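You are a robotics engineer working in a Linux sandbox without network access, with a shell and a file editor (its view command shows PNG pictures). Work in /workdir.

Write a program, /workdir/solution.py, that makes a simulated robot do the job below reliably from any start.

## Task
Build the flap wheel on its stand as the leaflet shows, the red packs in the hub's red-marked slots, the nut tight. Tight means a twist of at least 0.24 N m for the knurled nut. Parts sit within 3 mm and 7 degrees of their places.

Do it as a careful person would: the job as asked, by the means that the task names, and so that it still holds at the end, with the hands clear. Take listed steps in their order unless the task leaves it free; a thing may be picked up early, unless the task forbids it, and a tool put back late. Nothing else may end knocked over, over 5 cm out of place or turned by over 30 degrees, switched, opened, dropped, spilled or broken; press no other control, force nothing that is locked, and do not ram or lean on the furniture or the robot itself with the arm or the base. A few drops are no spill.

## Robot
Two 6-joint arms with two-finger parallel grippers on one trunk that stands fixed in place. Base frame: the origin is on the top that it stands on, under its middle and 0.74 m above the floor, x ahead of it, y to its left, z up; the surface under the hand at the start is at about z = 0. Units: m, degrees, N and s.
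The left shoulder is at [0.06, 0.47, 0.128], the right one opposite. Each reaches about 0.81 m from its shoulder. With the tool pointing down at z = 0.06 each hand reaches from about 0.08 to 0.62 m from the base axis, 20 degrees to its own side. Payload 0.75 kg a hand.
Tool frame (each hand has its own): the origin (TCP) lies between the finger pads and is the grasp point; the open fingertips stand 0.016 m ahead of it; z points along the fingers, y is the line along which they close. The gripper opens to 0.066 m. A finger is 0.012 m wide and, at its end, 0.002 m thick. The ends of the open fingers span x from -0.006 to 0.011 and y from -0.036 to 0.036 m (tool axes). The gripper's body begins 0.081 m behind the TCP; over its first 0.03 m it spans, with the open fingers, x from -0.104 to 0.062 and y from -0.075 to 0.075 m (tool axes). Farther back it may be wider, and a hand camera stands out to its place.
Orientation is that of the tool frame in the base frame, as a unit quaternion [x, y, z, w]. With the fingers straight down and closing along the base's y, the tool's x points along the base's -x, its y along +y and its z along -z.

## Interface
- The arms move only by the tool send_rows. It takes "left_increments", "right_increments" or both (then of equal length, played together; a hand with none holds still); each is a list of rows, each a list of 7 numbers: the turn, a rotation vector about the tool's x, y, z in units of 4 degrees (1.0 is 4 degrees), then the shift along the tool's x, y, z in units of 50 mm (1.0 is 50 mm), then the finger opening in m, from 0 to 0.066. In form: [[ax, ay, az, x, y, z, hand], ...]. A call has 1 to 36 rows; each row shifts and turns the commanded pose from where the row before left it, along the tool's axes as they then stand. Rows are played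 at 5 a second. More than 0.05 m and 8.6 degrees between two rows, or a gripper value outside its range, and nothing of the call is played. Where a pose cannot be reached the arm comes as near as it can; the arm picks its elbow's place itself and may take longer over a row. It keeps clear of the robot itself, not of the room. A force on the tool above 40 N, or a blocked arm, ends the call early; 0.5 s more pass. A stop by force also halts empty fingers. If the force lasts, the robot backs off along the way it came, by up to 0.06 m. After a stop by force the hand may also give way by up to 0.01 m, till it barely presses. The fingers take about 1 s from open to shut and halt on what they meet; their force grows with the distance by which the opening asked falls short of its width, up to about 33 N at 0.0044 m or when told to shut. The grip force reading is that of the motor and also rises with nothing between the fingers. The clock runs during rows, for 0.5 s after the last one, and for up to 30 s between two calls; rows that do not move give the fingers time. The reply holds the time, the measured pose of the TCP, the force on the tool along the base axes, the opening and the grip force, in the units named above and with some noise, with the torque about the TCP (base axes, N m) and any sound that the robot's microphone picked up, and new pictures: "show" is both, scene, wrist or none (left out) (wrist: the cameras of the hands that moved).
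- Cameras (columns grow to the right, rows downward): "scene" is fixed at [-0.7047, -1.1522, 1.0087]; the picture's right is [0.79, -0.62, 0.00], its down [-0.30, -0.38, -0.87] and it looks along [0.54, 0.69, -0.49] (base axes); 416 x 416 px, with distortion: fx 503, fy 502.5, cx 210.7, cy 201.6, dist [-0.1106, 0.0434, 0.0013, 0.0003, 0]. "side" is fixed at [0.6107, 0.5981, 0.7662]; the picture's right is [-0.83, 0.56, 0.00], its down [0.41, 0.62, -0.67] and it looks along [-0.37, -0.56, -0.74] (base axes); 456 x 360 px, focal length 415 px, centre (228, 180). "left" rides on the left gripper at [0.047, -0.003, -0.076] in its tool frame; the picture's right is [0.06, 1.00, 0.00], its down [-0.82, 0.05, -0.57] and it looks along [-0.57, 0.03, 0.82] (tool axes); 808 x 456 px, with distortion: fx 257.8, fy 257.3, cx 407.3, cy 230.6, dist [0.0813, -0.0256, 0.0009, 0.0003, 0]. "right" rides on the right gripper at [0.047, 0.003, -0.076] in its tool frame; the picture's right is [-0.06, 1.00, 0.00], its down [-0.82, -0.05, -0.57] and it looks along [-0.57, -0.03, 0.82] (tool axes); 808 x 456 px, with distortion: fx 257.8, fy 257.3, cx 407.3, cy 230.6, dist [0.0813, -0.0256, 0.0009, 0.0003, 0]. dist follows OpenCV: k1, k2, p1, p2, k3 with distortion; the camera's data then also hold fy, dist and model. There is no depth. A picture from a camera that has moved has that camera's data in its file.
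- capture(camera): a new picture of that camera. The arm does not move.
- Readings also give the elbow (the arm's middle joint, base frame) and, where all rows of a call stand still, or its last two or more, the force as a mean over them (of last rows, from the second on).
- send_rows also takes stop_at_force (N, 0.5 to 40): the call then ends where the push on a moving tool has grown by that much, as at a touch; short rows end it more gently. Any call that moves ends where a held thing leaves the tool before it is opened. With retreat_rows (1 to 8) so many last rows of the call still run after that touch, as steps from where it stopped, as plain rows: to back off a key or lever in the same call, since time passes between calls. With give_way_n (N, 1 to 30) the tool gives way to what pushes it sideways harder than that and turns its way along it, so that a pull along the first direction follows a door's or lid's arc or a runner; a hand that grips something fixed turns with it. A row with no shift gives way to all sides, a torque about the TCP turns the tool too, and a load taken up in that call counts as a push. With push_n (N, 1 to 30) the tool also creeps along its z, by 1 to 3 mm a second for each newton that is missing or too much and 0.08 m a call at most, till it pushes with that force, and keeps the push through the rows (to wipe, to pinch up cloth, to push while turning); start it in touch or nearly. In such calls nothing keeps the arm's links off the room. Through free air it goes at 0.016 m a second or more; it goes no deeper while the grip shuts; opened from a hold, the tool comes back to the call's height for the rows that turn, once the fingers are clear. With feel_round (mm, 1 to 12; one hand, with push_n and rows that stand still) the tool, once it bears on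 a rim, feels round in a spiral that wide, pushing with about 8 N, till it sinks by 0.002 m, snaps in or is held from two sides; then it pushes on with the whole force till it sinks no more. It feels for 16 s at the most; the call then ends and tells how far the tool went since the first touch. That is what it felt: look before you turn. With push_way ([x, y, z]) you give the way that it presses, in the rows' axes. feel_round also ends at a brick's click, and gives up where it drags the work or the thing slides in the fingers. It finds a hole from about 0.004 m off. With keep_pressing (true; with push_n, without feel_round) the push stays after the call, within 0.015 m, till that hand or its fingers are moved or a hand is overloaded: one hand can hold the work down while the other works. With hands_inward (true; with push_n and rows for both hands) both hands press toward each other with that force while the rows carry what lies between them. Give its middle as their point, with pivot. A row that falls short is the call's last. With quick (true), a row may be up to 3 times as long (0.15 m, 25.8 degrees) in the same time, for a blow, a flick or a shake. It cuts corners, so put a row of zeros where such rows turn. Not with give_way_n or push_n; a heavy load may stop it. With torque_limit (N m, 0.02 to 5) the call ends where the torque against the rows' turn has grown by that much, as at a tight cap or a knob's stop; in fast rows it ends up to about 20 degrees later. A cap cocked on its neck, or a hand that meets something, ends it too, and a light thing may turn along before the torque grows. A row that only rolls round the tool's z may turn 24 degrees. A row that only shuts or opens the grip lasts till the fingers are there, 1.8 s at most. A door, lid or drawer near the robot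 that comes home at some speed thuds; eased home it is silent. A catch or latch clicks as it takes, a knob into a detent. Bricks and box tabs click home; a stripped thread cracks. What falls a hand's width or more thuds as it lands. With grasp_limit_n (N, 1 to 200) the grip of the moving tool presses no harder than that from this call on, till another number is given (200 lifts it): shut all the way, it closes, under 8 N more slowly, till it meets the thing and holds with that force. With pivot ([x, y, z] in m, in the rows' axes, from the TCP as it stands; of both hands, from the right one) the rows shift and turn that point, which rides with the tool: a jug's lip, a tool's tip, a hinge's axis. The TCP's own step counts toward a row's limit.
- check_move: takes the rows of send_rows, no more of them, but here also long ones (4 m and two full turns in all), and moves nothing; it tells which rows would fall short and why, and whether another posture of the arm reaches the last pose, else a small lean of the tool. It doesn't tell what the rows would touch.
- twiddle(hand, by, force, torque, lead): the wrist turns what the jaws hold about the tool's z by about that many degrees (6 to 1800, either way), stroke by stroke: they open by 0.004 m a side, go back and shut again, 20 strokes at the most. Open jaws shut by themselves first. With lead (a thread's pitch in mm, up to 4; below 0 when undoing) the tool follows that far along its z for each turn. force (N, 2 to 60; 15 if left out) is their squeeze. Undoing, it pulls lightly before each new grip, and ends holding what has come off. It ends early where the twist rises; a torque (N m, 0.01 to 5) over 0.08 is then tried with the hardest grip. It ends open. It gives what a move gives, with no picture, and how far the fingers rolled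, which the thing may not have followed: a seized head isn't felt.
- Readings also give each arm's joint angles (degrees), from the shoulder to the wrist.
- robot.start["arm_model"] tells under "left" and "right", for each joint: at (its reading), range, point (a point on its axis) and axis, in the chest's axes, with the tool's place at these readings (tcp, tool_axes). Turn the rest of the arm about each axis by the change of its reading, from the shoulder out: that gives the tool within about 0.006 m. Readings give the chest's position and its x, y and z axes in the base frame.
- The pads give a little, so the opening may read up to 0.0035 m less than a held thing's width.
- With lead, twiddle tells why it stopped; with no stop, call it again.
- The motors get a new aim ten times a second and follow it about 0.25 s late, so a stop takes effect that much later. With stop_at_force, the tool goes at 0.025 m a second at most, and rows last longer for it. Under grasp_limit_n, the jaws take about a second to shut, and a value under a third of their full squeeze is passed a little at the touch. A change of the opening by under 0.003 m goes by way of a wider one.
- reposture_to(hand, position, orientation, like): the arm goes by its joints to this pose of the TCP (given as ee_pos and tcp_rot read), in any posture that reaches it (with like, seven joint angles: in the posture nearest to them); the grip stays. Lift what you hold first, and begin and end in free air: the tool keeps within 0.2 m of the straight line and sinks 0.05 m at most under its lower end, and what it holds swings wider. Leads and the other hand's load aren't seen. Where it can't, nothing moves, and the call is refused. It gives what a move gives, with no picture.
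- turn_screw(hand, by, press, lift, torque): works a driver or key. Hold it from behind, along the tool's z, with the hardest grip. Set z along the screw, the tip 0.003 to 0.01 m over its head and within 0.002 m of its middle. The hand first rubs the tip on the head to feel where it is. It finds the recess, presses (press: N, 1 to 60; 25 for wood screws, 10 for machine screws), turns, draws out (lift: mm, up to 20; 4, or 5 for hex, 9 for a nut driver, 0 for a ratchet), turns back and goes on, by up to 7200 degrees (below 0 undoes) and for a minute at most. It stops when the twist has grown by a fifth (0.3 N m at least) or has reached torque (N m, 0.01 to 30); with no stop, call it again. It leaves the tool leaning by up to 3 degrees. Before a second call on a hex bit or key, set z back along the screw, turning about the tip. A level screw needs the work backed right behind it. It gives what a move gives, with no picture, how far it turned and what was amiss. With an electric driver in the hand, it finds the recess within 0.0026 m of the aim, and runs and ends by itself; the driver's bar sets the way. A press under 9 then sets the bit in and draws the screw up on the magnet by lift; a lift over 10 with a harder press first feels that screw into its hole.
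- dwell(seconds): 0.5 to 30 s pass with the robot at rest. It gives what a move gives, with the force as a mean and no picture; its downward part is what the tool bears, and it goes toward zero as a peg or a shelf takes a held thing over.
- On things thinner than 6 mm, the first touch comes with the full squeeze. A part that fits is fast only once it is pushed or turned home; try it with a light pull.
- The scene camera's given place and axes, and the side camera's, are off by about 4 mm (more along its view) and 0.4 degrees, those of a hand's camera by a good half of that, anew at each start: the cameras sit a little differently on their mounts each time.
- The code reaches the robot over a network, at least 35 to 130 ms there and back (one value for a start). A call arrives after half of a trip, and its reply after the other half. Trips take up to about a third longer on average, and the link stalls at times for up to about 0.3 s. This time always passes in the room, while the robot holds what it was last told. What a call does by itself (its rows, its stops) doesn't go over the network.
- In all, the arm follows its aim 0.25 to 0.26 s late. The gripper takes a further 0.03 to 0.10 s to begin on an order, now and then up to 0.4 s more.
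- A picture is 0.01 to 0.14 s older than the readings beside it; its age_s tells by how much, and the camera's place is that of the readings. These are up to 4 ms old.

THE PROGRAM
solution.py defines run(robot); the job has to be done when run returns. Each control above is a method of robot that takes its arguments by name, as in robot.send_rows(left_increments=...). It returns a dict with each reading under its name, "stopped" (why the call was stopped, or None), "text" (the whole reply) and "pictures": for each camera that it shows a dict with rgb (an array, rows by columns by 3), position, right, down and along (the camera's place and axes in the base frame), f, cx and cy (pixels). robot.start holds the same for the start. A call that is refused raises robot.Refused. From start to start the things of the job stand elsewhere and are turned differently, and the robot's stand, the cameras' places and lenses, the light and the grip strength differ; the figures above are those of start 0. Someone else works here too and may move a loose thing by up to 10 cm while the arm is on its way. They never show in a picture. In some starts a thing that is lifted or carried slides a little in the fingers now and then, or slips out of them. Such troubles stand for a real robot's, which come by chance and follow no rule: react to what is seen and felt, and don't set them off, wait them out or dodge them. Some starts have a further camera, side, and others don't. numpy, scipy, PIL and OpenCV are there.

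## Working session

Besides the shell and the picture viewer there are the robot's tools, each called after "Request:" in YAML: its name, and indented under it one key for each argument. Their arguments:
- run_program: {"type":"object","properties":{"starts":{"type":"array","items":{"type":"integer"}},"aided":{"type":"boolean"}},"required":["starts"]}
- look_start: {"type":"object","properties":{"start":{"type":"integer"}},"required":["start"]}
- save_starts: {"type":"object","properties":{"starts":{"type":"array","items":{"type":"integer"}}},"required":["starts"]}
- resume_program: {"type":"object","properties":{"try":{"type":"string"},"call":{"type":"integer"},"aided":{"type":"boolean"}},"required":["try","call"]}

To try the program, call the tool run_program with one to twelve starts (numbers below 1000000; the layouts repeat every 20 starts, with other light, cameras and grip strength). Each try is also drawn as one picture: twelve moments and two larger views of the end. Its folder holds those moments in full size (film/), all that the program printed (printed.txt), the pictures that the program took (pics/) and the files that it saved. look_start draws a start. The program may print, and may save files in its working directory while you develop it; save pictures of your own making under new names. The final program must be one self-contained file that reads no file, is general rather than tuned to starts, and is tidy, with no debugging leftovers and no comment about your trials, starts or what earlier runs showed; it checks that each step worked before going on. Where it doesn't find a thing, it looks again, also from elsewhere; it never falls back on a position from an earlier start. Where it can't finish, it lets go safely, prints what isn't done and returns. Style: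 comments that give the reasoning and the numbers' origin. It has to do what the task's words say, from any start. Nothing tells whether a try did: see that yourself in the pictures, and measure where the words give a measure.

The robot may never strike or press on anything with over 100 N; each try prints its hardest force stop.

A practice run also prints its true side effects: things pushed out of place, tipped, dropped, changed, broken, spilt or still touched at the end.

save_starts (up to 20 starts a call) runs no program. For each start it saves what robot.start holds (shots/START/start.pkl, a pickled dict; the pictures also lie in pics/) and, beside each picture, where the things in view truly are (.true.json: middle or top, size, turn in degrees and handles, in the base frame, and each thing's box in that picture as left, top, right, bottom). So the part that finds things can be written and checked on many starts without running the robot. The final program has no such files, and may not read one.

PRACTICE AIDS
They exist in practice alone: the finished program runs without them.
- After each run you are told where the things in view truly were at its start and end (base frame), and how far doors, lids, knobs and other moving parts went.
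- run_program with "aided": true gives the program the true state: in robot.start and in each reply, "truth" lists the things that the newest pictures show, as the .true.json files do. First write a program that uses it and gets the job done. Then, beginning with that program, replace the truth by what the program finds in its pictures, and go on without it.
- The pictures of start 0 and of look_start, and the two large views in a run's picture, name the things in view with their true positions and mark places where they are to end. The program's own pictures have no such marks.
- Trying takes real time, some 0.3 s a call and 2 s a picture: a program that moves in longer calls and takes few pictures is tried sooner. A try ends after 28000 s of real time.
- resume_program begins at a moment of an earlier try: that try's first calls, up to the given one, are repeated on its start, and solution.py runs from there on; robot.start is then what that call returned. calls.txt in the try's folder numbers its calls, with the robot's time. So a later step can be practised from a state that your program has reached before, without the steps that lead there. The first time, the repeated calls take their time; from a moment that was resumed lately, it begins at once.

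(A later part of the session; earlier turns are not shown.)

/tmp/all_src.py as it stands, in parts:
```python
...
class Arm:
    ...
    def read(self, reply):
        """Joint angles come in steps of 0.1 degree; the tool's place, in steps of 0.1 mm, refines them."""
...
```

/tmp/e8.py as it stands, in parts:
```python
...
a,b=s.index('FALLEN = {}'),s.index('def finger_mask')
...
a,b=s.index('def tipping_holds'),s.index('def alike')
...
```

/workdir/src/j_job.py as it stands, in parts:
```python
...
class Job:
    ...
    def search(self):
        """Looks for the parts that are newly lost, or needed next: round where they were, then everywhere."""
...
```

```bash
cd /workdir && for s in 101 105 106 107 110; do echo "== $s"; grep -n -B9 -A9 "TROUBLE the green\|TROUBLE a pose" runs/032_start$s/notes.txt | cut -c1-170 | head -48; done; grep -h PULL runs/032_*/notes.txt | head -30
```

```text
== 101
188-[213]    part at [1.68 -2.18 74.88] turn [-0.61 0.30 -0.01]
189-[218] settle 3 [0.27 0.10 -0.15 0.28 -0.07 -0.80]
190-[219] held q0.59 149 [-0.13 10.74 -0.40 0.37 0.02 5.46] w 12.0
191-[219] gauge q [0.66 0.80] [119, 313] local [-0.19 0.11 0.05 -0.13 0.52 1.27] hub [0.40 0.32 -0.00]
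192-[219]    part at [-5.85 1.07 77.12] turn [-0.44 11.07 0.29]
193-[223] settle 2 [0.34 0.34 0.31 -0.44 0.38 0.82]
194-[224] held q0.47 153 [-0.03 0.24 -0.12 0.01 -0.03 0.05] w 11.9
195-[224] gauge q [0.70 0.78] [122, 252] local [-0.17 0.04 0.02 -0.35 0.52 1.26] hub [0.39 0.36 0.10]
196-[224]    part at [-0.15 -2.10 74.20] turn [-0.38 0.34 0.01]
197:[225] TROUBLE the green does not go on
198-[226] PUT green [10.50 21.00]
199-[227] held q0.62 152 [-0.00 -0.05 0.01 -0.01 0.01 0.04] w 11.9
200-[230] jaws 19.9 -> 19.8 0.1
201-[231] measure green q0.50 [0.00 -0.01 0.84 -0.10 -0.01 1.25]
202-[231] PICK left green [10.59 20.92] pitch 4
203-[232] measure green q0.64 [-0.01 0.02 -0.38 -0.40 -0.16 0.77]
204-[233] settle 0 [0.20 0.37 -0.15 -0.41 0.45 -1.65]
205-[234] settle 0 [-0.02 0.06 -0.15 0.09 0.05 -0.54]
206-[235] jaws 0.0 -> 11.7 33.1
== 105
17-[40] gauge q [0.74] [198] local [0.04 -0.25 0.08 -0.76 0.83 0.17] hub [0.00 0.00 0.00]
18-[40]    part at [-0.56 -0.37 65.94] turn [-0.14 0.02 -0.01]
19-[42] jaws 64.5 -> 64.4 0.1
20-[43] gauge q [0.62] [416] local [-0.01 -0.15 0.04 -0.45 0.88 0.06] hub [0.00 0.00 0.00]
21-[43] SEATED flange q1.00 118 height 1.2 [0.08 -0.24 -0.00 0.10 -0.15 1.16]
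22-[43] done flange 255
23-[43] PICK right hub [13.86 -31.95] pitch 0
24-[45] measure hub q0.78 [0.06 -0.07 -0.08 0.67 -0.34 0.51]
25-[46] settle 0 [-0.06 0.12 -0.35 -0.77 0.50 0.72]
26:[47] TROUBLE a pose was out of reach
27-[48] PICK right hub [13.89 -32.02] pitch 0
28-[49] measure hub q0.82 [0.00 0.01 0.16 -0.11 0.30 0.12]
29-[50] settle 0 [0.40 -0.17 0.33 0.00 -0.09 0.14]
30-[51] settle 0 [0.10 0.01 -0.10 -0.54 0.66 0.07]
31-[52] jaws 0.0 -> 55.0 29.2
32-[53] held q0.77 426 [-0.00 0.06 0.19 -0.30 0.00 0.09] w 55.0
33-[54] held q0.81 426 [0.03 0.08 0.01 0.04 0.01 -0.08] w 55.0
34-[54] gauge q [0.82] [103] local [0.00 -0.01 -0.06 -0.27 -0.22 0.05] hub [0.00 0.00 0.00]
35-[54]    part at [-0.93 1.62 114.31] turn [0.48 1.10 0.07]
== 106
180-[191] gauge q [0.69 0.75] [80, 164] local [-0.22 -0.07 -0.02 -0.44 -0.26 2.08] hub [0.28 -0.27 -0.07]
181-[191]    part at [1.37 -0.47 87.92] turn [0.14 0.34 -0.22]
182-[194] settle 2 [0.04 0.17 0.29 -0.35 -0.07 -1.18]
183-[195] held q0.57 163 [0.07 0.05 -0.01 -0.01 0.01 -0.08] w 11.7
184-[195] gauge q [0.65 0.77] [85, 171] local [-0.19 -0.06 -0.01 -0.54 -0.08 1.75] hub [-0.03 -0.21 -0.16]
185-[195]    part at [0.66 -0.59 69.05] turn [-0.22 -0.02 -0.24]
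186-[197] jaws 19.7 -> 20.1 0.0
187-[198] gauge q [0.59 0.78] [104, 190] local [-0.21 -0.19 -0.08 -0.70 -0.01 1.70] hub [0.16 -0.41 -0.31]
188-[198] SEATED green q0.52 99 height -0.1 [0.54 0.34 0.17 0.09 -0.15 -0.14]
189:[198] TROUBLE the green is not in its seat
190-[202] gauge q [0.69 0.78] [214, 419] local [-0.08 -0.14 -0.02 -0.66 0.37 1.75] hub [-0.12 -0.11 -0.27]
191-[202] gauge q [0.64 0.78] [207, 423] local [-0.11 -0.04 -0.06 -0.71 0.07 2.48] hub [-0.22 -0.29 -0.18]
192-[202] gauge q [0.63 0.75] [207, 405] local [-0.06 -0.13 -0.07 -0.35 0.11 2.17] hub [-0.12 -0.10 -0.27]
193-[202] SEATED green q0.77 120 height -0.8 [0.02 0.47 -0.79 0.19 -0.15 -0.84]
194-[202] SEATED green q0.67 224 height 1.8 [0.88 0.72 -0.58 0.02 -0.24 1.79]
195-[202] SEATED green q0.69 200 height -1.1 [0.54 0.13 -0.87 -0.39 -0.03 -1.05]
196-[202] review lost [] []
197-[202] done green 723
198-[202] PICK left cover [29.20 36.09] pitch 0
== 107
177-[199] gauge q [0.72 0.74] [93, 204] local [0.12 -0.04 0.04 -1.40 -0.52 0.89] hub [2.42 0.14 0.08]
178-[199]    part at [-0.87 1.69 83.51] turn [0.74 -0.73 -2.59]
179-[202] settle 2 [0.05 -0.03 -0.29 0.41 0.00 0.23]
180-[203] held q0.51 178 [0.00 0.10 0.04 -0.07 -0.01 -0.30] w 11.8
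181-[203] gauge q [0.67 0.75] [81, 188] local [0.15 -0.06 0.04 -1.11 -0.37 0.93] hub [2.15 0.18 0.10]
182-[203]    part at [0.51 0.18 69.23] turn [0.01 0.25 0.02]
183-[205] jaws 19.8 -> 19.8 0.0
184-[206] gauge q [0.61 0.79] [120, 217] local [0.15 -0.12 0.06 -0.94 -0.23 1.78] hub [2.06 0.19 0.14]
185-[206] SEATED green q0.60 103 height 0.1 [-0.33 0.40 0.25 0.15 0.08 0.06]
186:[206] TROUBLE the green is not in its seat
187-[210] gauge q [0.71 0.79] [221, 416] local [-0.00 -0.11 0.02 -0.65 -0.04 1.14] hub [1.80 -0.11 0.02]
188-[210] gauge q [0.68 0.77] [226, 423] local [-0.05 0.05 0.01 -0.88 -0.15 1.19] hub [1.86 -0.14 0.12]
189-[210] gauge q [0.65 0.79] [263, 418] local [0.01 0.02 -0.06 -0.40 -1.09 2.15] hub [2.04 0.01 0.15]
190-[210] SEATED green q0.17 150 height 2.6 [0.10 -0.18 0.49 -0.05 -0.03 2.58]
191-[210] SEATED green q0.18 283 height 31.4 [-0.20 0.08 1.23 -0.04 0.04 31.42]
192-[210] SEATED green q0.14 184 height 2.7 [0.06 -0.07 -0.14 -0.04 0.00 2.70]
193-[210] SEATED green q0.72 144 height 1.4 [-0.39 0.57 1.29 0.27 0.11 1.36]
194-[210] SEATED green q0.64 223 height 1.9 [-1.18 0.32 1.01 -0.01 0.31 1.85]
195-[210] SEATED green q0.72 187 height -0.6 [-0.49 -0.24 1.41 -0.33 0.11 -0.59]
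== 110
165-[171] gauge q [0.78 0.88] [102, 220] local [0.15 -0.01 -0.01 0.31 -0.21 0.90] hub [0.89 0.02 0.23]
166-[171]    part at [0.79 -1.28 86.27] turn [-0.31 -0.36 -0.96]
167-[173] settle 1 [0.01 -0.05 0.03 0.24 -0.04 0.97]
168-[174] held q0.55 171 [-0.00 0.20 0.06 0.05 -0.03 -0.27] w 11.8
169-[174] gauge q [0.77 0.86] [92, 222] local [0.13 -0.02 -0.10 0.33 -0.15 0.91] hub [0.46 -0.10 0.32]
170-[174]    part at [-1.01 -0.63 70.35] turn [-0.10 0.06 0.30]
171-[176] jaws 19.8 -> 19.7 0.1
172-[177] gauge q [0.68 0.89] [118, 252] local [0.11 -0.06 0.02 0.61 -0.14 0.68] hub [-0.06 -0.13 0.24]
173-[177] SEATED green q0.55 101 height 0.5 [0.58 0.29 0.15 0.07 -0.16 0.48]
174:[177] TROUBLE the green is not in its seat
175-[182] gauge q [0.75 0.85] [268, 416] local [-0.12 0.05 0.00 -0.09 -0.84 1.24] hub [0.00 -0.08 0.30]
176-[182] gauge q [0.83 0.88] [219, 421] local [0.03 0.11 0.00 0.01 -0.31 1.27] hub [-0.06 -0.10 0.23]
177-[182] gauge q [0.77 0.86] [228, 420] local [0.01 0.11 0.04 0.27 -0.32 0.87] hub [-0.08 -0.05 0.26]
178-[182] SEATED green q0.18 185 height 2.9 [-0.04 0.03 0.04 -0.02 0.01 2.94]
179-[182] SEATED green q0.22 131 height 3.4 [0.38 -0.44 0.97 -0.14 -0.09 3.38]
180-[182] SEATED green q0.14 283 height 31.3 [-0.16 0.06 -0.20 -0.02 0.06 31.33]
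181-[182] SEATED green q0.76 226 height 2.9 [-0.41 -0.09 1.24 -0.25 0.13 2.85]
182-[182] SEATED green q0.89 118 height -0.2 [0.44 0.55 -0.21 0.23 -0.08 -0.15]
183-[182] SEATED green q0.76 229 height 3.0 [-0.09 0.96 1.05 -0.25 -0.02 2.99]
[321] PULL True [0.01, -0.15, 0.46]
[401] PULL True [0.3, 0.22, 0.47]
[292] PULL True [0.18, -0.27, 0.49]
[293] PULL True [0.18, -0.01, 0.47]
[283] PULL True [0.18, -0.26, 0.48]
[298] PULL True [-0.06, -0.08, 0.5]
[305] PULL True [-0.16, -0.2, 0.46]
[318] PULL True [-0.1, -0.11, 0.47]
[294] PULL True [-0.23, -0.05, 0.48]
[323] PULL True [0.2, -0.21, 0.48]
[300] PULL True [-0.03, 0.13, 0.47]
[322] PULL True [-0.02, 0.25, 0.48]
```

View /workdir/runs/032_start110/film.png

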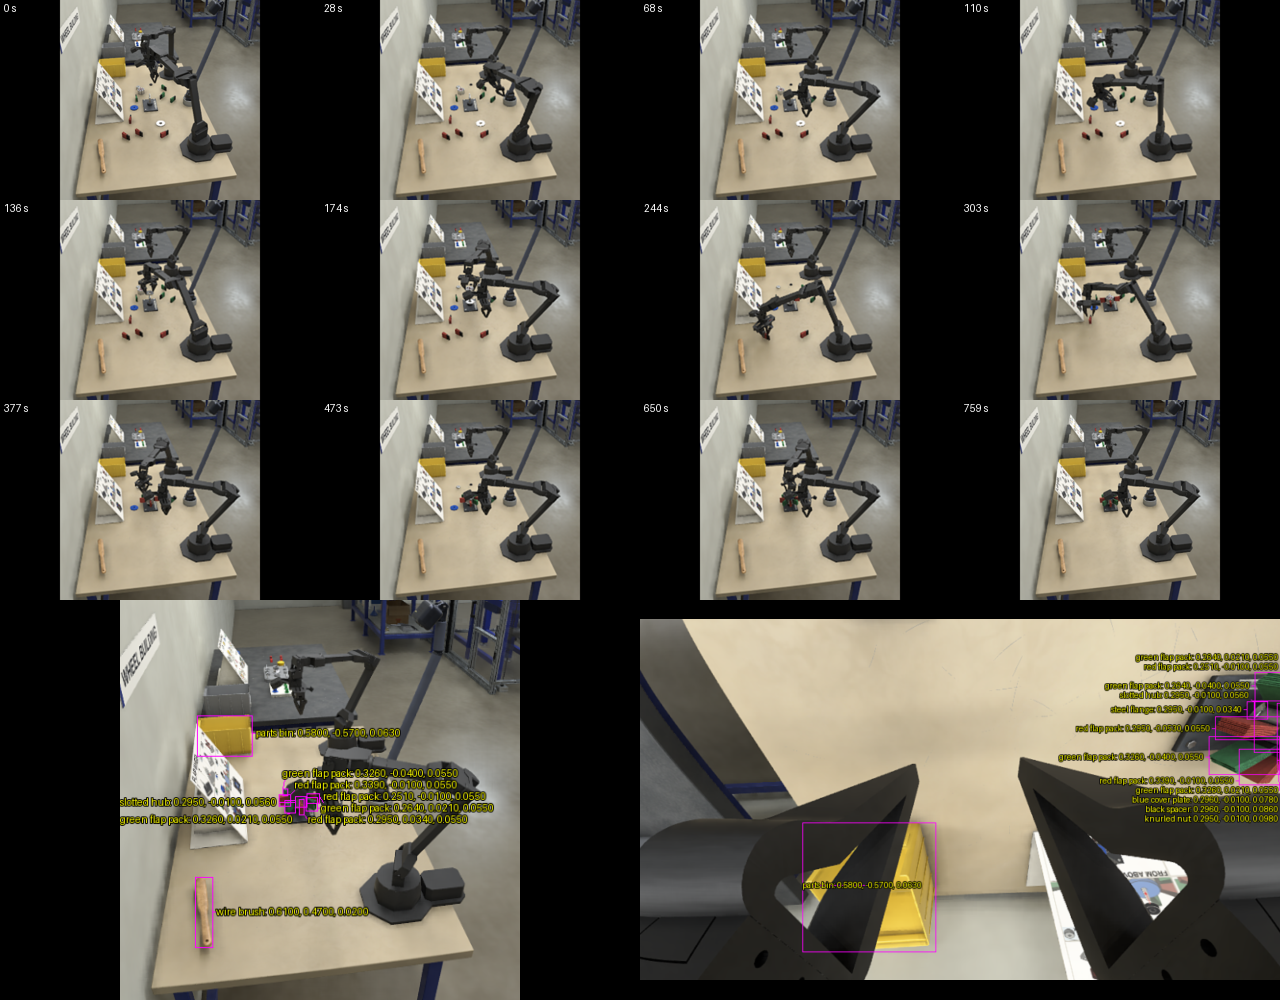

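```bash
cd /workdir && python3 - <<'EOF'
import re,glob,numpy as np,collections
H=collections.defaultdict(list)
for f in glob.glob('runs/0[23]*_start*/notes.txt'):
    n=int(f[5:8])
    if n<26: continue
    for m in re.finditer(r'SEATED (\w+) q([\d.]+) (\d+) height ([-\d.]+)',open(f).read()):
        k=m[1]; H['pack' if k in('red','green') else k].append((float(m[2]),float(m[4]),f,k))
for k,v in H.items():
    q=np.array([a[0] for a in v]); print(k,len(q),np.histogram(q,np.arange(0,1.35,.05))[0])
print([(a[0],a[1],a[2][5:18],a[3]) for a in H['pack'] if .33<a[0]<.62][:40])
EOF
sed -n 40,50p runs/032_start105/calls.log | cut -c1-420
```

```text
flange 44 [ 0  0  0  0  0  0  0  0  0  5  1  0  0  0  0  0  0  0  0  0  1  1 10 22
  4  0]
hub 28 [ 0  0  0  0  0  0  0  0  0  0  0  0  0  0  0  0  0  0  0  0  2  5 11 10
  0  0]
pack 293 [ 6  1 13 33 22 13  8  1  1  3  1  3 11 12 13 39 55 26 27  4  1  0  0  0
  0  0]
cover 41 [ 0  0  0  0 10  6  5  0  0  0  0  0  0  0  0  0  0  0  2  4 12  2  0  0
  0  0]
spacer 28 [1 0 3 1 1 0 0 0 0 0 0 0 0 0 0 0 0 0 2 3 7 7 3 0 0 0]
nut 43 [ 0  0  0  0  0  0  1  2  0  0  0  0  0  0  0  0  3  3 10 11  7  6  0  0
  0  0]
[(0.34, 2.5, '029_start2/no', 'green'), (0.34, 33.6, '029_start2/no', 'green'), (0.55, 0.5, '032_start110/', 'green'), (0.6, 28.0, '029_start6/no', 'green'), (0.49, 30.5, '029_start6/no', 'green'), (0.61, 0.1, '029_start3/no', 'green'), (0.36, 2.6, '028_start5/no', 'red'), (0.34, 0.0, '027_start11/n', 'red'), (0.35, 33.2, '027_start11/n', 'red'), (0.6, 0.1, '032_start107/', 'green'), (0.46, 30.6, '028_start11/n', 'red'), (0.41, 28.7, '028_start11/n', 'red'), (0.49, 30.5, '028_start8/no', 'red'), (0.61, 0.4, '032_start106/', 'green'), (0.52, -0.1, '032_start106/', 'green')]
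40 3.0 127.3 send_rows left 7 {'show': 'wrist'} [0.2352, -0.0685, 0.0797] 0.0565 29.5 [9.2, -27.5, 0.1] None []
41 3.4 130.2 send_rows left 11 {} [0.2351, -0.0687, 0.0441] 0.0565 29.3 [-0.4, 0.6, 7.2] None []
42 1.0 131.2 send_rows left 1 {} [0.2353, -0.0693, 0.0407] 0.0644 0.1 [2.1, -7.0, 3.4] None []
43 3.7 133.8 send_rows left 10 {'show': 'wrist'} [0.2342, -0.0704, 0.1212] 0.0644 0.1 [-7.5, 24.0, -4.6] None []
44 3.3 139.8 send_rows left 26 {} [0.2515, 0.3934, 0.2384] 0.0644 0.0 [4.4, -1.3, 3.7] None []
45 3.8 142.8 send_rows right 12 {'show': 'wrist'} [0.1355, -0.3259, 0.0755] 0.0659 0.1 [1.1, 0.1, 5.6] None []
46 1.2 144.6 send_rows right 5 {} [0.1343, -0.3278, 0.0565] 0.0659 0.1 [0.0, 0.6, 5.4] None []
47 0.8 145.8 send_rows right 8 {} [0.1342, -0.328, 0.0563] 0.0659 0.0 [-0.1, 1.1, 4.7] None ["right hand out of reach, approached as far as the arm can: row 3 (row 3: the arm would meet the robot's body; short by 0.004 m and 0.0 degrees)"]
48 1.9 148.8 send_rows right 12 {} [0.1323, -0.3293, 0.167] 0.0659 0.0 [1.8, 0.6, -6.4] None []
49 3.8 151.7 send_rows right 11 {'show': 'wrist'} [0.1297, -0.3266, 0.0745] 0.0659 0.1 [0.6, 0.7, 5.3] None []
50 1.2 153.4 send_rows right 5 {} [0.1316, -0.3257, 0.0573] 0.0659 0.1 [-0.1, 1.6, 5.8] None []
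```

```bash
cd /workdir && cat src/e_arm.py
```

```text
# ---------------------------------------------------------------- the arms

DOWN = pose(np.diag([-1.0, 1.0, -1.0]))
OPEN = 0.066
# Half width of each joint's friction band: a joint only moves once its aim is this far ahead of it.
# The shoulder's grows with the arm's weight on it, and is given for each metre of reach.
SLACK = np.array([0.17, 1.72, 0.43, 0.18, 0.21, 0.18]) * DEG
SCATTER = np.repeat([0.15 * DEG, 0.5 * MM], 3)  # each move is aimed about this far off, anew every time
ROW_SHIFT, ROW_TURN = 0.05, 4 * DEG  # units of send_rows


def hand_down(position, yaw=0.0, pitch=0.0):
    """A tool pose. At yaw 0 the camera is on the robot's side; pitch swings it over the fingertips."""
    return shift(*position) @ spin(yaw) @ pose(turn((0, pitch, 0))) @ DOWN


def angle_about(axis, a, b):
    return np.arctan2((np.cross(a, b) * axis).sum(-1), (a * b).sum(-1))


class Chain:
    """An arm's kinematics: waist, two parallel pitch joints and a wrist whose three axes meet."""

    def __init__(self, start, hand):
        model = start["arm_model"][hand]
        self.used = np.linalg.norm(model["axis"], axis=1) > 0.5
        self.q0 = np.array(model["at"])[self.used] * DEG
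        self.limits = np.array(model["range"])[self.used] * DEG
        self.axes = unit(np.array(model["axis"])[self.used])
        self.points = np.array(model["point"])[self.used] + start["chest position"]
        self.T0 = pose(Rotation.from_matrix(np.transpose(model["tool_axes"])).as_matrix(),
                       np.add(model["tcp"], start["chest position"]))
        self.shoulder, elbow, wrist = self.points[[1, 2, 4]]
        self.upper, self.fore = np.linalg.norm(elbow - self.shoulder), np.linalg.norm(wrist - elbow)
        self.wrist = apply(inv(self.T0), wrist)
        self.angles0, axes, _ = self.geometry(self.T0)
        self.signs = np.sign((np.array(axes) * self.axes).sum(1))

    def geometry(self, T):
        """The elbow-up posture for tool poses T: six angles, their axes, and the reach left over."""
        arm = T[..., :3, :3] @ self.wrist + T[..., :3, 3] - self.shoulder
        length = np.linalg.norm(arm, axis=-1)
        out = unit(arm * (1, 1, 0))
        across = np.cross(UP, out)
        a, b = self.upper, self.fore
        dip = np.arctan2(-arm[..., 2], (arm * out).sum(-1)) \
            - np.arccos(np.clip((a * a + length ** 2 - b * b) / (2 * a * length), -1, 1))
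        bend = np.arccos(np.clip((length ** 2 - a * a - b * b) / (2 * a * b), -1, 1))
        fore = out * np.cos(dip + bend)[..., None] - UP * np.sin(dip + bend)[..., None]
        tool = T[..., :3, 2]
        hinge = unit(np.cross(fore, tool))
        angles = [np.arctan2(out[..., 1], out[..., 0]), dip, bend, angle_about(fore, across, hinge),
                  angle_about(hinge, fore, tool), angle_about(tool, hinge, T[..., :3, 1])]
        return np.stack(angles, -1), [UP, across, across, fore, hinge, tool], a + b - length

    def joints(self, T):
        return wrap(self.q0 + self.signs * (self.geometry(T)[0] - self.angles0))

    def forward(self, q, jacobian=False):
        T, lines = np.eye(4), []
        for axis, point, angle in zip(self.axes, self.points, q - self.q0):
            lines.append((T[:3, :3] @ axis, apply(T, point)))
            R = turn(axis * angle)
            T = T @ pose(R, point - R @ point)
        T = T @ self.T0
        if not jacobian:
            return T
        axes, points = np.array(lines).transpose(1, 0, 2)
        return T, np.c_[axes, np.cross(axes, T[:3, 3] - points)].T


def error(T, goal):
    """Turn and shift from T to the goal, in the base's axes."""
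    return np.r_[turn_vec(goal[:3, :3] @ T[:3, :3].T), goal[:3, 3] - T[:3, 3]]


class Arm:
    """One arm, worked in true poses: the readings, mended by the joints' offsets and the foot's place."""

    def __init__(self, robot, hand):
        self.robot, self.hand = robot, hand
        self.chain = Chain(robot.start, hand)
        self.side = 1 if hand == "left" else -1
        self.errors, self.offsets, self.base = np.zeros(15), np.zeros(6), np.eye(4)  # what the calibration finds
        self.held = None  # the part in the jaws, with its pose in the tool's frame
        self.barred = []  # poses that the robot would not take
        self.grip = OPEN
        self.read(robot.start)
        self.aim = self.q  # the posture that the motors were last told to take
        picture = robot.start["pictures"][hand]
        axes = Rotation.from_matrix(np.c_[picture["right"], picture["down"], picture["along"]]).as_matrix()
        self.mount = self.first_mount = inv(self.T) @ pose(axes, picture["position"])

    def read(self, reply):
        """Joint angles come in steps of 0.1 degree; the tool's place, in steps of 0.1 mm, refines them."""
        self.reply = reply
        self.width = reply[self.hand + "_gripper_width"]
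        q = np.array(reply[self.hand + "_joint angles"])[self.chain.used] * DEG
        T, J = self.chain.forward(q, True)
        told = pose(Rotation.from_quat(reply[self.hand + "_tcp_rot"]).as_matrix(), reply[self.hand + "_ee_pos"])
        w = 1 / np.array([0.035 * DEG] * 3 + [0.04 * MM] * 3)
        A = np.vstack([J * w[:, None], np.eye(6) / (0.035 * DEG)])
        self.q = q + np.linalg.lstsq(A, np.r_[error(T, told) * w, np.zeros(6)], rcond=None)[0]

    def tool(self, q):
        return self.base @ self.chain.forward(q + self.offsets)

    @property
    def T(self):
        return self.tool(self.q)

    @property
    def wrist_turn(self):
        """The last joint's angle, counted about the tool's z."""
        return self.chain.signs[5] * self.q[5]

    def joints(self, T):
        return wrap(self.chain.joints(inv(self.base) @ T) - self.offsets)

    def spare(self, T):
        """By how much the arm falls short of being stretched."""
        return self.chain.geometry(inv(self.base) @ T)[2]

    def reaches(self, T):
        """Whether poses can be taken with some reach and some of each joint's range to spare."""
        q, (low, high) = self.joints(T), self.chain.limits.T
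        inside = ((q > low + 8 * DEG) & (q < high - 8 * DEG)).all(-1)
        return inside & (self.spare(T) > 12 * MM) & (q[..., 4] > 20 * DEG)

    def refuses(self, T):
        return any(apart(T, B) < 30 * MM and np.linalg.norm(gap(T, B)[:3]) < 14 * DEG for B in self.barred)

    def slack(self, q):
        reach = np.hypot(*(apply(self.chain.forward(q), self.chain.wrist) - self.chain.shoulder)[:2])
        return SLACK * (1, reach, 1, 1, 1, 1)

    def rows(self, aims):
        poses = [self.chain.forward(q) for q in [self.aim] + list(aims)]
        steps = [gap(a, b) / ([ROW_TURN] * 3 + [ROW_SHIFT] * 3) for a, b in zip(poses, poses[1:])]
        return [np.round(np.r_[step, self.grip], 7).tolist() for step in steps]

    def send(self, aims, expect=None, look=False, **options):
        """Plays joint aims, one a row. True if all were played."""
        reply = self.robot.send_rows(**{self.hand + "_increments": self.rows(aims)}, **options,
                                     **({"show": "wrist"} if look else {}))
        self.read(reply)
        if reply["stopped"] or "out of reach" in reply["text"]:
            self.aim = self.q
            return False
        # The aim cannot be read back, and a load shifts it. Where a move in free air misses the posture
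        # expected, half of the miss is put down to that and half to chance.
        self.aim = aims[-1] if expect is None else aims[-1] + (self.q - expect) / 2
        return True

    def jaws(self, opening, **options):
        """Moves the fingers alone."""
        self.grip = float(np.clip(opening, 0, OPEN))
        return self.send([self.aim], **options)

    def roll(self, angle, step, **options):
        """Turns the last joint alone, about the tool's z, by at most `step` a row. True if it went all the way."""
        count = int(abs(angle) / step) + 1
        rows = [[0, 0, angle / count / ROW_TURN, 0, 0, 0, self.grip]] * count
        self.read(self.robot.send_rows(**{self.hand + "_increments": rows}, **options))
        self.aim = self.q if self.reply["stopped"] else self.aim + np.eye(6)[5] * self.chain.signs[5] * angle
        return not self.reply["stopped"]

    def solve(self, T):
        """The closed form's posture, with its last 0.3 mm mended by a step of Newton's, within the joints' range."""
        q = self.joints(T)
        there, J = self.chain.forward(q + self.offsets, True)
        q += np.linalg.lstsq(J, error(self.base @ there, T), rcond=1e-3)[0]
        return np.clip(q, *(self.chain.limits + (2 * DEG, -2 * DEG)).T)

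    def straight(self, goal, start=None):
        """Postures along the straight way to a pose."""
        start = self.T if start is None else start
        way = error(start, goal)
        n = int(max(np.linalg.norm(way[3:]) / (10 * MM), np.linalg.norm(way[:3]) / (5 * DEG))) + 1
        return [self.solve(pose(turn(way[:3] * t) @ start[:3, :3], start[:3, 3] + way[3:] * t))
                for t in np.arange(1, n + 1) / n]

    def follow(self, path, pace=30 * MM, touch=False, **options):
        """Takes the joints along a path, at most `pace` a row, with a soft start and end.

        With `touch`, the path may end against something, and the arm then keeps pressing on it.
        """
        path = np.array([self.q] + list(path))
        poses = [self.chain.forward(q) for q in path]
        steps = np.array([gap(a, b) for a, b in zip(poses, poses[1:])])
        rows = np.maximum(np.linalg.norm(steps[:, 3:], axis=1) / pace, np.linalg.norm(steps[:, :3], axis=1) / (7 * DEG))
        along = np.r_[0, np.cumsum(rows + 1e-9)]
        n = int(np.ceil(along[-1])) + 2
        speed = np.minimum(np.minimum(np.arange(1, n + 1), np.arange(n, 0, -1)), 3)
        stops = np.array([np.interp(np.r_[0, np.cumsum(speed)] / speed.sum() * along[-1], along, column)
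                          for column in path.T]).T
        # A joint with next to no way to go is aimed at the middle of its band, where chance leaves it alone.
        ways = np.sign(np.diff(stops, axis=0)) * (np.ptp(path, axis=0) > 0.02 * DEG)
        aims = [q + way * self.slack(q) for q, way in zip(stops, np.vstack([ways[:1], ways]))]
        while len(aims) > 35:
            if not self.send(aims[:30], **{k: v for k, v in options.items() if k != "look"}):
                return False
            aims = aims[30:]
        return self.send(aims + aims[-1:], None if touch else path[-1], **options)

    def swing(self, q, start=None):
        """Postures along the way on which all joints turn evenly."""
        start = self.q if start is None else start
        return list(np.linspace(start, q, int(np.abs(q - start).max() / (3 * DEG)) + 2)[1:])

    def edge_toward(self, goal, within, at=(0, 0, 0), **options):
        """One short move to a pose, by just those joints that gain more than their scatter spoils.

        What counts is the angle, and the place of the tool's point `at`, in units of (angle, sideways, height).
        """
        T, J = self.chain.forward(self.q + self.offsets, True)
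        scatter = np.linalg.inv(J) * SCATTER
        size = np.linalg.norm(scatter, axis=1)
        leak = size * np.exp(-0.95 * self.slack(self.q) / size)  # what gets past the band of a joint at rest
        J[3:] += np.cross(J[:3].T, T[:3, :3] @ at).T
        J /= np.repeat(within, (3, 2, 1))[:, None]
        miss, ways = J @ (self.solve(goal) - self.q), []
        for code in range(1, 64):
            moved, step = (code >> np.arange(6)) & 1 > 0, np.zeros(6)
            step[moved] = np.linalg.lstsq(J[:, moved], miss, rcond=None)[0]
            spoilt = ((J[:, moved] @ scatter[moved]) ** 2).sum() + ((J * leak)[:, ~moved] ** 2).sum()
            ways.append((((J @ step - miss) ** 2).sum() + spoilt, step))
        return self.follow([self.q + min(ways, key=lambda way: way[0])[1]], 4 * MM, **options)

    def settle(self, goal, within, at=(0, 0, 0), tries=10):
        """Homes in on a pose; each try is a throw of the dice, so later ones may be a little farther off."""
        for n in range(tries + 1):
            miss = error(self.T @ shift(*at), goal @ shift(*at)) / np.repeat(within, (3, 2, 1))
            if max(np.abs(miss).max(), np.hypot(*miss[3:5])) < 1 + n / 10:
                return True
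            if n == tries or not self.edge_toward(goal, within, at):
                return False
```

```bash
cd /workdir && cat src/a_geom.py src/b_shape.py src/c_view.py src/d_fit.py
```

```text
from copy import copy
from functools import cached_property

import cv2
import numpy as np
from scipy.optimize import least_squares
from scipy.spatial.transform import Rotation

MM = 1e-3
DEG = np.pi / 180
HANDS = ("left", "right")
UP = np.array([0.0, 0.0, 1.0])


# ---------------------------------------------------------------- poses (4 x 4 matrices)

def pose(rot=None, pos=(0, 0, 0)):
    T = np.eye(4)
    if rot is not None:
        T[:3, :3] = rot
    T[:3, 3] = pos
    return T


def inv(T):
    return pose(T[:3, :3].T, -T[:3, :3].T @ T[:3, 3])


def turn(vec):
    return cv2.Rodrigues(np.array(vec, float))[0]


def turn_vec(R):
    return Rotation.from_matrix(R[:3, :3]).as_rotvec()


def shift(x, y, z):
    return pose(None, (x, y, z))


def spin(angle):
    return pose(turn((0, 0, angle)))


def nudge(v):
    """A small motion from six numbers: rotation vector, then shift."""
    return pose(turn(v[:3]), v[3:6])


def gap(A, B):
    """The six numbers that take A to B, in A's own axes."""
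    D = inv(A) @ B
    return np.r_[turn_vec(D), D[:3, 3]]


def apply(T, P):
    return np.asarray(P, float) @ T[:3, :3].T + T[:3, 3]


def unit(v):
    v = np.asarray(v, float)
    return v / np.maximum(np.linalg.norm(v, axis=-1, keepdims=True), 1e-12)


def wrap(angle, period=2 * np.pi):
    return (angle + period / 2) % period - period / 2


def heading(T):
    return np.arctan2(T[1, 0], T[0, 0])


def level(T, z=0.0):
    """The upright pose at height z with the same place and heading."""
    return shift(T[0, 3], T[1, 3], z) @ spin(heading(T))


def raised(T, height):
    return shift(0, 0, height) @ T


def apart(A, B):
    return np.linalg.norm(A[:2, 3] - B[:2, 3])


def lean(T):
    """Angle between a frame's z axis and the vertical."""
    return np.arccos(np.clip(T[2, 2], -1, 1))


# ---------------------------------------------------------------- edge models

ANY, DARK, LIGHT, RED, BLUE, GREEN, YELLOW, GREY, TABLE, GLARE = range(10)
# What lies on an edge's inner side, as a direction in RGB in which the colour must step.
CUES = np.array([[0, 0, 0], [-1, -1, -1], [1, 1, 1], [1.4, -1.1, -0.3], [-1.1, -0.3, 1.4], [-1.3, 1.3, 0]]) / 1.8


class Shape:
    """Points along a thing's edges, and the convex solids with which it hides what lies behind."""

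    def __init__(self, spacing):
        self.spacing = spacing
        self.rows = []
        self.solids = []
        self.bore = 0.0  # radius of a hole along the z axis

    def edge(self, a, b, face, other, inward, cue=ANY, smooth=False, density=1):
        """An edge shows if one of its two faces does; a smooth one only as an outline."""
        a, b = np.asarray(a, float), np.asarray(b, float)
        n = max(1, int(np.linalg.norm(b - a) / self.spacing * density + 0.37))
        for t in (np.arange(n) + 0.5) / n:
            self.rows.append(np.r_[a + t * (b - a), unit(b - a), face, other, inward, cue, smooth])

    def outline(self, points, z, cue=ANY, closed=True):
        """A figure on a level face; it runs anticlockwise round the side that the cue describes."""
        points = np.asarray(points, float)
        for a, b in list(zip(points, np.roll(points, -1, 0)))[:None if closed else -1]:
            inward = np.cross(UP, np.r_[unit(b - a), 0])
            self.edge(np.r_[a, z], np.r_[b, z], UP, UP, inward, cue)

    def solid(self, points, z0, z1):
        points = np.asarray(points, float)
        along = unit(np.roll(points, -1, 0) - points)
        out = np.c_[along[:, 1], -along[:, 0], np.zeros(len(points))]
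        self.solids.append((np.vstack([out, UP, -UP]), np.r_[(out[:, :2] * points).sum(1), z1, -z0]))
        return out

    def prism(self, points, z0, z1, cue=ANY, smooth=False, rims=(True, True), sides=True, skip=(), fine=()):
        """An upright convex prism; the cue holds where an edge is part of its outline. Fine sides get more points."""
        points = np.asarray(points, float)
        out = self.solid(points, z0, z1)
        for i, (a, b) in enumerate(zip(points, np.roll(points, -1, 0))):
            for drawn, z, cap in zip(rims, (z0, z1), (-UP, UP)):
                if drawn and i not in skip:
                    self.edge(np.r_[a, z], np.r_[b, z], cap, out[i], -cap - out[i], cue, False, 1 + (i in fine))
            if sides:
                self.edge(np.r_[a, z0], np.r_[a, z1], out[i - 1], out[i], -out[i - 1] - out[i], cue, smooth)

    def done(self):
        rows = np.array(self.rows)
        self.P, self.along, self.face, self.other, self.inward = (rows[:, i:i + 3] for i in range(0, 15, 3))
        self.cue, self.smooth = rows[:, 15].astype(int), rows[:, 16] > 0
        self.radius = np.linalg.norm(self.P[:, :2], axis=1).max()
        self.height = self.P[:, 2].max()
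        return self

    def moved(self, T):
        """The same shape, with its frame at T."""
        new, R = Shape(self.spacing), T[:3, :3]
        new.rows = np.c_[apply(T, self.P), self.along @ R.T, self.face @ R.T, self.other @ R.T, self.inward @ R.T,
                         self.cue, self.smooth]
        new.solids = [(A @ R.T, b + A @ R.T @ T[:3, 3]) for A, b in self.solids]
        return new.done()

    def distance(self, P):
        """How far the nearest of the points P is from the solids; a little short of the truth at corners."""
        return min((P @ A.T - b).max(1).min() for A, b in self.solids)

    def hides(self, P, eye, margin):
        """Which of the points P are hidden from the eye by the solids, grown by the margin."""
        hidden = np.zeros(len(P), bool)
        for A, b in self.solids:
            height = P @ A.T - (b + margin)
            rate = (eye - P) @ A.T
            rate[np.abs(rate) < 1e-12] = 1e-12
            t = -height / rate
            enter = np.where(rate < 0, t, 0).max(1)
            leave = np.where(rate > 0, t, 1).min(1)
            hidden |= np.maximum(enter, 0) < np.minimum(leave, 1)
        if self.bore:
            t = np.clip((np.array([[0], [self.height]]) - P[:, 2]) / (eye[2] - P[:, 2] + 1e-12), 0, 1)
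            hidden &= (np.linalg.norm((P + t[..., None] * (eye - P))[..., :2], axis=2) > self.bore - margin).any(0)
        return hidden


def ring(radius, n=48, centre=(0, 0), phase=0.0):
    """A regular polygon whose sides' middles lie on the circle."""
    a = phase + (np.arange(n) + 0.5) * 2 * np.pi / n
    return np.c_[np.cos(a), np.sin(a)] * radius / np.cos(np.pi / n) + centre


def box(x0, x1, y0, y1):
    return np.array([[x0, y0], [x1, y0], [x1, y1], [x0, y1]], float)


def turned(points, angle):
    return np.asarray(points) @ turn((0, 0, angle))[:2, :2].T


# ---------------------------------------------------------------- pictures

CLIPPED = 248  # a colour channel tells nothing from here up


def tint(colours):
    """Log ratios red to green and blue to green: they hold in light and shade."""
    logs = np.log(colours + 10)
    return logs[..., ::2] - logs[..., 1:2]


class View:
    """One picture of a hand's camera."""

    def __init__(self, arm, picture):
        self.arm, self.q, self.opening = arm, arm.q, arm.width
        self.rgb = np.ascontiguousarray(picture["rgb"])
        self.soft = cv2.GaussianBlur(self.rgb.astype(np.float32), (0, 0), 0.6)
        self.f = np.array([picture["f"], picture.get("fy", picture["f"])])
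        self.c = np.array([picture["cx"], picture["cy"]])
        self.dist = np.array(picture.get("dist", np.zeros(5)), float)
        self.size = np.array(self.rgb.shape[1::-1])
        self.blocked = np.zeros(self.rgb.shape[:2], bool)
        self.update()

    def update(self):
        """Takes over what is now known of the arm."""
        self.tool = self.arm.tool(self.q)
        self.back = inv(self.tool @ self.arm.mount)  # from the base frame to the camera's
        self.eye = inv(self.back)[:3, 3]

    def without(self, clouds):
        """The same view, less the pixels that these clouds of points cover."""
        mask, view = self.blocked.astype(np.uint8), copy(self)
        for P in (apply(self.back, P) for P in clouds):
            if len(P) and P[:, 2].min() > 0.02:
                cv2.fillConvexPoly(mask, cv2.convexHull(np.rint(self.project(P)).astype(np.int32)), 1)
        view.blocked = mask > 0
        return view

    def pixels(self, P):
        """Where points of the base frame show, and whether they do."""
        P = apply(self.back, P)
        uv = self.project(P)
        return uv, self.free(uv) & (P[..., 2] > 0.02)

    @cached_property
    def paint(self):
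        """Each pixel's kind of colour. The limits lie halfway from the table's tint to the things'."""
        red, blue = (tint(self.soft) - self.arm.table_tint).transpose(2, 0, 1)
        glare = self.arm.dazzled & (self.soft[..., 1] > CLIPPED)
        return np.select([blue > 0.5, red < -0.3, blue < -0.5, glare, red > 0.3, blue > 0.085],
                         [BLUE, GREEN, YELLOW, GLARE, RED, GREY], TABLE).astype(np.uint8)

    def shows(self, P, *paints):
        """For points of the base frame: whether they show in one of these colours, and whether at all."""
        uv, seen = self.pixels(P)
        px = np.clip(np.rint(uv), 0, self.size - 1).astype(int)
        there = self.paint[px[..., 1], px[..., 0]]
        if GREY in paints or TABLE in paints:  # in glare, the two cannot be told apart
            seen &= there != GLARE
        return np.isin(there, paints) & seen, seen

    def project(self, P):
        z = np.maximum(P[..., 2], 1e-3)
        x, y = P[..., 0] / z, P[..., 1] / z
        k1, k2, p1, p2, k3 = self.dist
        r2 = np.minimum(x * x + y * y, 3.2)  # the lens polynomial folds back beyond the picture's corners
        k = 1 + r2 * (k1 + r2 * (k2 + r2 * k3))
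        u = x * k + 2 * p1 * x * y + p2 * (r2 + 2 * x * x)
        v = y * k + p1 * (r2 + 2 * y * y) + 2 * p2 * x * y
        return np.stack([u, v], -1) * self.f + self.c

    def rays(self, uv):
        uv = np.asarray(uv, float)
        ray = np.concatenate([(uv - self.c) / self.f, np.ones(uv.shape[:-1] + (1,))], -1)
        for _ in range(8):
            ray[..., :2] += 0.9 * (uv - self.project(ray)) / self.f
        return ray

    def free(self, uv, border=3):
        """Which pixels lie in the picture and are not covered by the fingers."""
        inside = ((uv > border) & (uv < self.size - 1 - border)).all(-1)
        px = np.clip(np.rint(uv), 0, self.size - 1).astype(int)
        return inside & ~self.blocked[px[..., 1], px[..., 0]]

    def colours(self, uv, image=None):
        uv = np.asarray(uv, np.float32)
        grid = uv.reshape(len(uv), -1, 2)
        got = cv2.remap(self.soft if image is None else image, grid[..., 0], grid[..., 1], cv2.INTER_CUBIC,
                        borderMode=cv2.BORDER_REPLICATE)
        return got.reshape(uv.shape[:-1] + got.shape[2:])


class Edges:
    """The edge points of a shape that a view can see, with the shape at T in the camera's frame."""

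    def __init__(self, view, shape, T, others=()):
        eye = inv(T)[:3, 3]
        sight = unit(eye - shape.P)
        a, b = (shape.face * sight).sum(1), (shape.other * sight).sum(1)
        rim = a * b < 0
        keep = np.where(shape.smooth, rim, np.maximum(a, b) > 0.02)
        keep &= np.abs((shape.along * sight).sum(1)) < 0.995
        Pc = apply(T, shape.P)
        keep &= (Pc[:, 2] > 0.02) & view.free(view.project(Pc))
        index = np.flatnonzero(keep)
        index = index[~shape.hides(shape.P[index], eye, -0.15 * MM)]
        for other, To in others:
            back = inv(To)
            index = index[~other.hides(apply(back, Pc[index]), back[:3, 3], 0.4 * MM)]
        self.view, self.index = view, index
        self.P, self.along, self.inward = shape.P[index], shape.along[index], shape.inward[index]
        flat = (shape.face[index] * shape.other[index]).sum(1) > 0.999
        self.cue = np.where(rim[index] | flat, shape.cue[index], ANY)
        if len(shape.solids) > 1:  # a dark piece need not be darker than another piece behind it
            beside = self.P - 0.5 * MM * unit(self.inward)
            self.cue[(self.cue == DARK) & shape.hides(eye + 3 * (beside - eye), eye, 0)] = ANY

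    def __len__(self):
        return len(self.index)

    def layout(self, T):
        """Pixel places, and the unit normals that point to the edges' inner side."""
        def at(P):
            return self.view.project(apply(T, P))
        uv = at(self.P)
        along = unit(at(self.P + 1e-4 * self.along) - uv)
        normal = np.c_[-along[:, 1], along[:, 0]]
        side = ((at(self.P + 1e-4 * self.inward) - uv) * normal).sum(1)
        return uv, normal * np.where(side < 0, -1, 1)[:, None]

    def profile(self, T, reach):
        """Edge strength along each normal, every half pixel."""
        uv, normal = self.layout(T)
        along = np.c_[normal[:, 1], -normal[:, 0]]
        steps = np.arange(-2 * reach - 2, 2 * reach + 3) / 2
        grid = uv[:, None, None] + steps[None, :, None, None] * normal[:, None, None] \
            + np.array([-1.0, 0, 1.0])[None, None, :, None] * along[:, None, None]
        colour = self.view.colours(grid).mean(2)
        slope = colour[:, 2:] - colour[:, :-2]
        signed = np.einsum("nsc,nc->ns", slope, CUES[self.cue])
        size = np.where(self.cue[:, None] == ANY, np.linalg.norm(slope, axis=2), np.maximum(signed, 0))
        # Steps count relative to the brightness, so that black on black shows as well as grey on white.
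        return uv, normal, steps[1:-1], size, 25 + colour[:, 1:-1].mean(2)

    def match(self, T, reach):
        """Looks along each normal for the likeliest edge; keeps it as a line in the picture."""
        if not len(self):
            self.normal, self.offset, self.weight = np.zeros((0, 2)), np.zeros(0), np.zeros(0)
            return self
        uv, self.normal, steps, size, brightness = self.profile(T, reach)
        peak = (size[:, 1:-1] >= size[:, :-2]) & (size[:, 1:-1] > size[:, 2:])
        contrast = (size / brightness)[:, 1:-1]
        worth = np.where(peak, contrast / (contrast + 0.12) * np.exp(-0.5 * (steps[1:-1] / (0.75 * reach)) ** 2), 0)
        rows, best = np.arange(len(uv)), worth.argmax(1)
        lo, mid, hi = (size[rows, best + k] for k in range(3))
        found = steps[best + 1] + np.clip(0.25 * (lo - hi) / np.minimum(lo - 2 * mid + hi, -1e-9), -0.25, 0.25)
        strength = np.where(worth[rows, best] > 0, contrast[rows, best], 0)
        self.weight = strength ** 2 / (strength ** 2 + 0.07 ** 2)
        self.offset = (uv * self.normal).sum(1) + found
        return self

    def misses(self, T):
        return (self.view.project(apply(T, self.P)) * self.normal).sum(1) - self.offset

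    def support(self, T, tolerance=0.7):
        """For each point, how well an edge of the picture bears it out (0 to 1)."""
        return self.weight * np.exp(-0.5 * (self.misses(T) / tolerance) ** 2)


# ---------------------------------------------------------------- fitting shapes to pictures

def scan(edges, T, shifts, blur=1.5):
    """How well the picture bears out the edges, for each of many shifts in the camera's frame."""
    if len(edges) < 8:
        return np.zeros(len(shifts))
    view = edges.view
    some = np.unique(np.linspace(0, len(edges) - 1, 120).astype(int))
    normal, cue = edges.layout(T)[1][some].astype(np.float32), edges.cue[some]
    uv = view.project((apply(T, edges.P[some])[None] + np.asarray(shifts)[:, None]).astype(np.float32))
    px = np.clip(np.rint(uv), 0, view.size - 1).astype(int)
    low, high = np.maximum(px.min((0, 1)) - 8, 0), px.max((0, 1)) + 9
    soft = cv2.GaussianBlur(view.soft[low[1]:high[1], low[0]:high[0]], (0, 0), blur)
    scale = (blur / 8 / (25 + soft.mean(2)))[..., None]
    du, dv = ((cv2.Sobel(soft, -1, *d) * scale)[px[..., 1] - low[1], px[..., 0] - low[0]] for d in ((1, 0), (0, 1)))
    across, lengthwise = du * normal[:, :1] + dv * normal[:, 1:], du * normal[:, 1:] - dv * normal[:, :1]
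    size = np.where(cue == ANY, np.linalg.norm(across, axis=2), (across * CUES[cue]).sum(2))
    size = np.maximum(size - np.linalg.norm(lengthwise, axis=2), 0)
    return np.where(view.free(uv), size / (size + 0.08), 0.15).mean(1)


def seek(views, shape, T, turns, shifts, blur=1.5, keep=1):
    """The likeliest poses near T: turned about its own axes, shifted along the base's."""
    found = []
    for vec in turns:
        there, score = T @ pose(turn(vec)), 0
        for view in views:
            seen = view.back @ there
            score = score + scan(Edges(view, shape, seen), seen, shifts @ view.back[:3, :3].T, blur)
        found.append((score.max(), shift(*shifts[score.argmax()]) @ there))
    return [there for _, there in sorted(found, key=lambda pair: -pair[0])[:keep]]


def lattice(*axes):
    """All points of a grid; each axis is given as (half width, step), or as None if it stays at 0."""
    counts = [(int(axis[0] / axis[1] + 1e-6), axis[1]) if axis else (0, 0.0) for axis in axes]
    lines = [np.arange(-n, n + 1) * step for n, step in counts]
    return np.stack(np.meshgrid(*lines, indexing="ij"), -1).reshape(-1, len(lines))


class Fit:
    """Least squares of edge points and a prior over some unknowns x.

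    scene(x) lists (view, shape, pose in the camera's frame); shapes of one view hide each other.
    """

    def __init__(self, scene, sigma, reaches=(5, 3, 2, 1.5), x=None, hidden=None):
        sigma = np.asarray(sigma, float)
        x = np.zeros(len(sigma)) if x is None else np.array(x, float)
        self.cov = np.diag(sigma ** 2)
        for reach in reaches:
            items = scene(x)
            blockers = items + (hidden(x) if hidden else [])
            self.edges = [Edges(view, shape, T, [(s, To) for v, s, To in blockers if v is view and To is not T])
                          .match(T, reach) for view, shape, T in items]
            weight = np.concatenate([e.weight for e in self.edges])
            if not len(weight):
                break
            miss = self.misses(scene(x))
            J = np.array([(self.misses(scene(x + d)) - miss) * 100 for d in np.diag(sigma / 100)]).T
            step = np.zeros(len(x))
            for scale in np.array([0.8, 0.5, 0.35, 0.25, 0.25]) * reach:
                # Neighbouring points err together, so each counts as if it were 0.8 px off.
                w = weight / (1 + ((miss + J @ step) / scale) ** 2) ** 2 / 0.8 ** 2
                normal = J.T @ (J * w[:, None]) + np.eye(len(x))
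                step = -np.linalg.solve(normal, J.T @ (w * miss) + x / sigma)
            x = x + step * sigma
            self.cov = np.linalg.inv(normal) * np.outer(sigma, sigma)
        self.x, self.items = x, scene(x)
        self.poses = [T for _, _, T in self.items]
        self.support = [e.support(T) for e, T in zip(self.edges, self.poses)]
        self.quality = [s.sum() / (len(s) + 4) for s in self.support]
        self.overall = sum(s.sum() for s in self.support) / (sum(map(len, self.support)) + 4)

    def misses(self, items):
        return np.concatenate([e.misses(T) for e, (_, _, T) in zip(self.edges, items)])


def best_of(fits):
    return max(fits, key=lambda fit: fit.overall)


def fit_pose(views, shape, T, sigma, others=(), reaches=(4, 3, 2, 1.5)):
    """Fits one shape to some views. The result's T is its pose in the base frame."""
    free = np.flatnonzero(sigma)

    def place(x):
        return T @ nudge(np.bincount(free, x, 6))

    blockers = [(view, thing.shape, view.back @ thing.T) for view in views for thing in others]
    fit = Fit(lambda x: [(view, shape, view.back @ place(x)) for view in views], np.array(sigma)[free], reaches,
              hidden=lambda x: blockers)
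    fit.T = place(fit.x)
    return fit
```

```bash
cd /workdir && cat src/*.py > /tmp/final.py && awk 'length>120{print FILENAME": "FNR": "length}' src/*.py; python3 -m pyflakes /tmp/final.py 2>&1 | head; python3 - <<'EOF'
import ast,re,collections
s=open('/tmp/final.py').read(); t=ast.parse(s)
names=collections.Counter(re.findall(r'[A-Za-z_]\w*',s))
for n in ast.walk(t):
    if isinstance(n,(ast.FunctionDef,ast.ClassDef)) and names[n.name]<2: print('unused def',n.name)
    if isinstance(n,ast.Name) and isinstance(n.ctx,ast.Store) and names[n.id]<2: print('unused name',n.id,n.lineno)
    if isinstance(n,ast.Attribute) and isinstance(n.ctx,ast.Store) and names[n.attr]<2: print('unused attr',n.attr,n.lineno)
    if isinstance(n,ast.FunctionDef):
        body=ast.unparse(n.body)
        for a in n.args.args:
            if a.arg!='self' and not re.search(r'\b'+a.arg+r'\b',body): print('unused arg',n.name,a.arg)
print(len(s.splitlines()))
EOF
```

```text
src/h_see.py: 91: 122
src/i_plan.py: 21: 124
src/k_do.py: 110: 121
python3.13: No module named pyflakes
unused def rays
unused def __len__
1982
```

```bash
cd /workdir && grep -hio "\[[^]]*\(sound\|thud\|click\|crack\|heard\)[^]]*\]" runs/032_start*/calls.log | sort | uniq -c | head; grep -n "opening\b" src/c_view.py; grep -n "\.opening\|image=\|, image\|phase\|usual" src/*.py; sed -n 89,92p src/h_see.py; sed -n 19,22p src/i_plan.py; sed -n 108,111p src/k_do.py; grep -n "#" src/*.py | grep -i "start\b\|trial\|run\b\|earlier\|tried" 
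```

```text
16:        self.arm, self.q, self.opening = arm, arm.q, arm.width
src/b_shape.py:86:def ring(radius, n=48, centre=(0, 0), phase=0.0):
src/b_shape.py:88:    a = phase + (np.arange(n) + 0.5) * 2 * np.pi / n
src/c_view.py:16:        self.arm, self.q, self.opening = arm, arm.q, arm.width
src/c_view.py:87:    def colours(self, uv, image=None):
src/j_job.py:8:# Between them they show the bench from the robot to the leaflet, and the stand's usual area from all sides.
                           lattice((9 * MM, 3 * MM), (9 * MM, 3 * MM), (12 * MM, 6 * MM)), 2, keep=2)
    else:
        starts = seek([view], shape, T, lattice(None, None, None), lattice((12 * MM, 2 * MM), (12 * MM, 2 * MM), None), 2)
    fits = [fit_pose([view], shape, start, [3 * DEG] * 3 + [10 * MM] * 3, (), (6, 4, 3, 2, 1.5)) for start in starts]
            by_ends = kind in PACKS and yaw % 180 > 0
            tip = np.multiply(TIP_AT[kind], (not by_ends, 1, 1)) + UP * 5 * abs(np.sin(pitch * DEG))
            found.append((abs(pitch - pitches[0]) / 10 + 2 * by_ends, hand_down(tip * MM, yaw * DEG, pitch * DEG) @ middle))
    return found
        def scene(x):
            back = view.back @ local(x)
            return [(view, self.stand.shape, back @ self.stand.T)] + [(view, h.shape, back @ h.T @ play(x)) for h in hub]
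```

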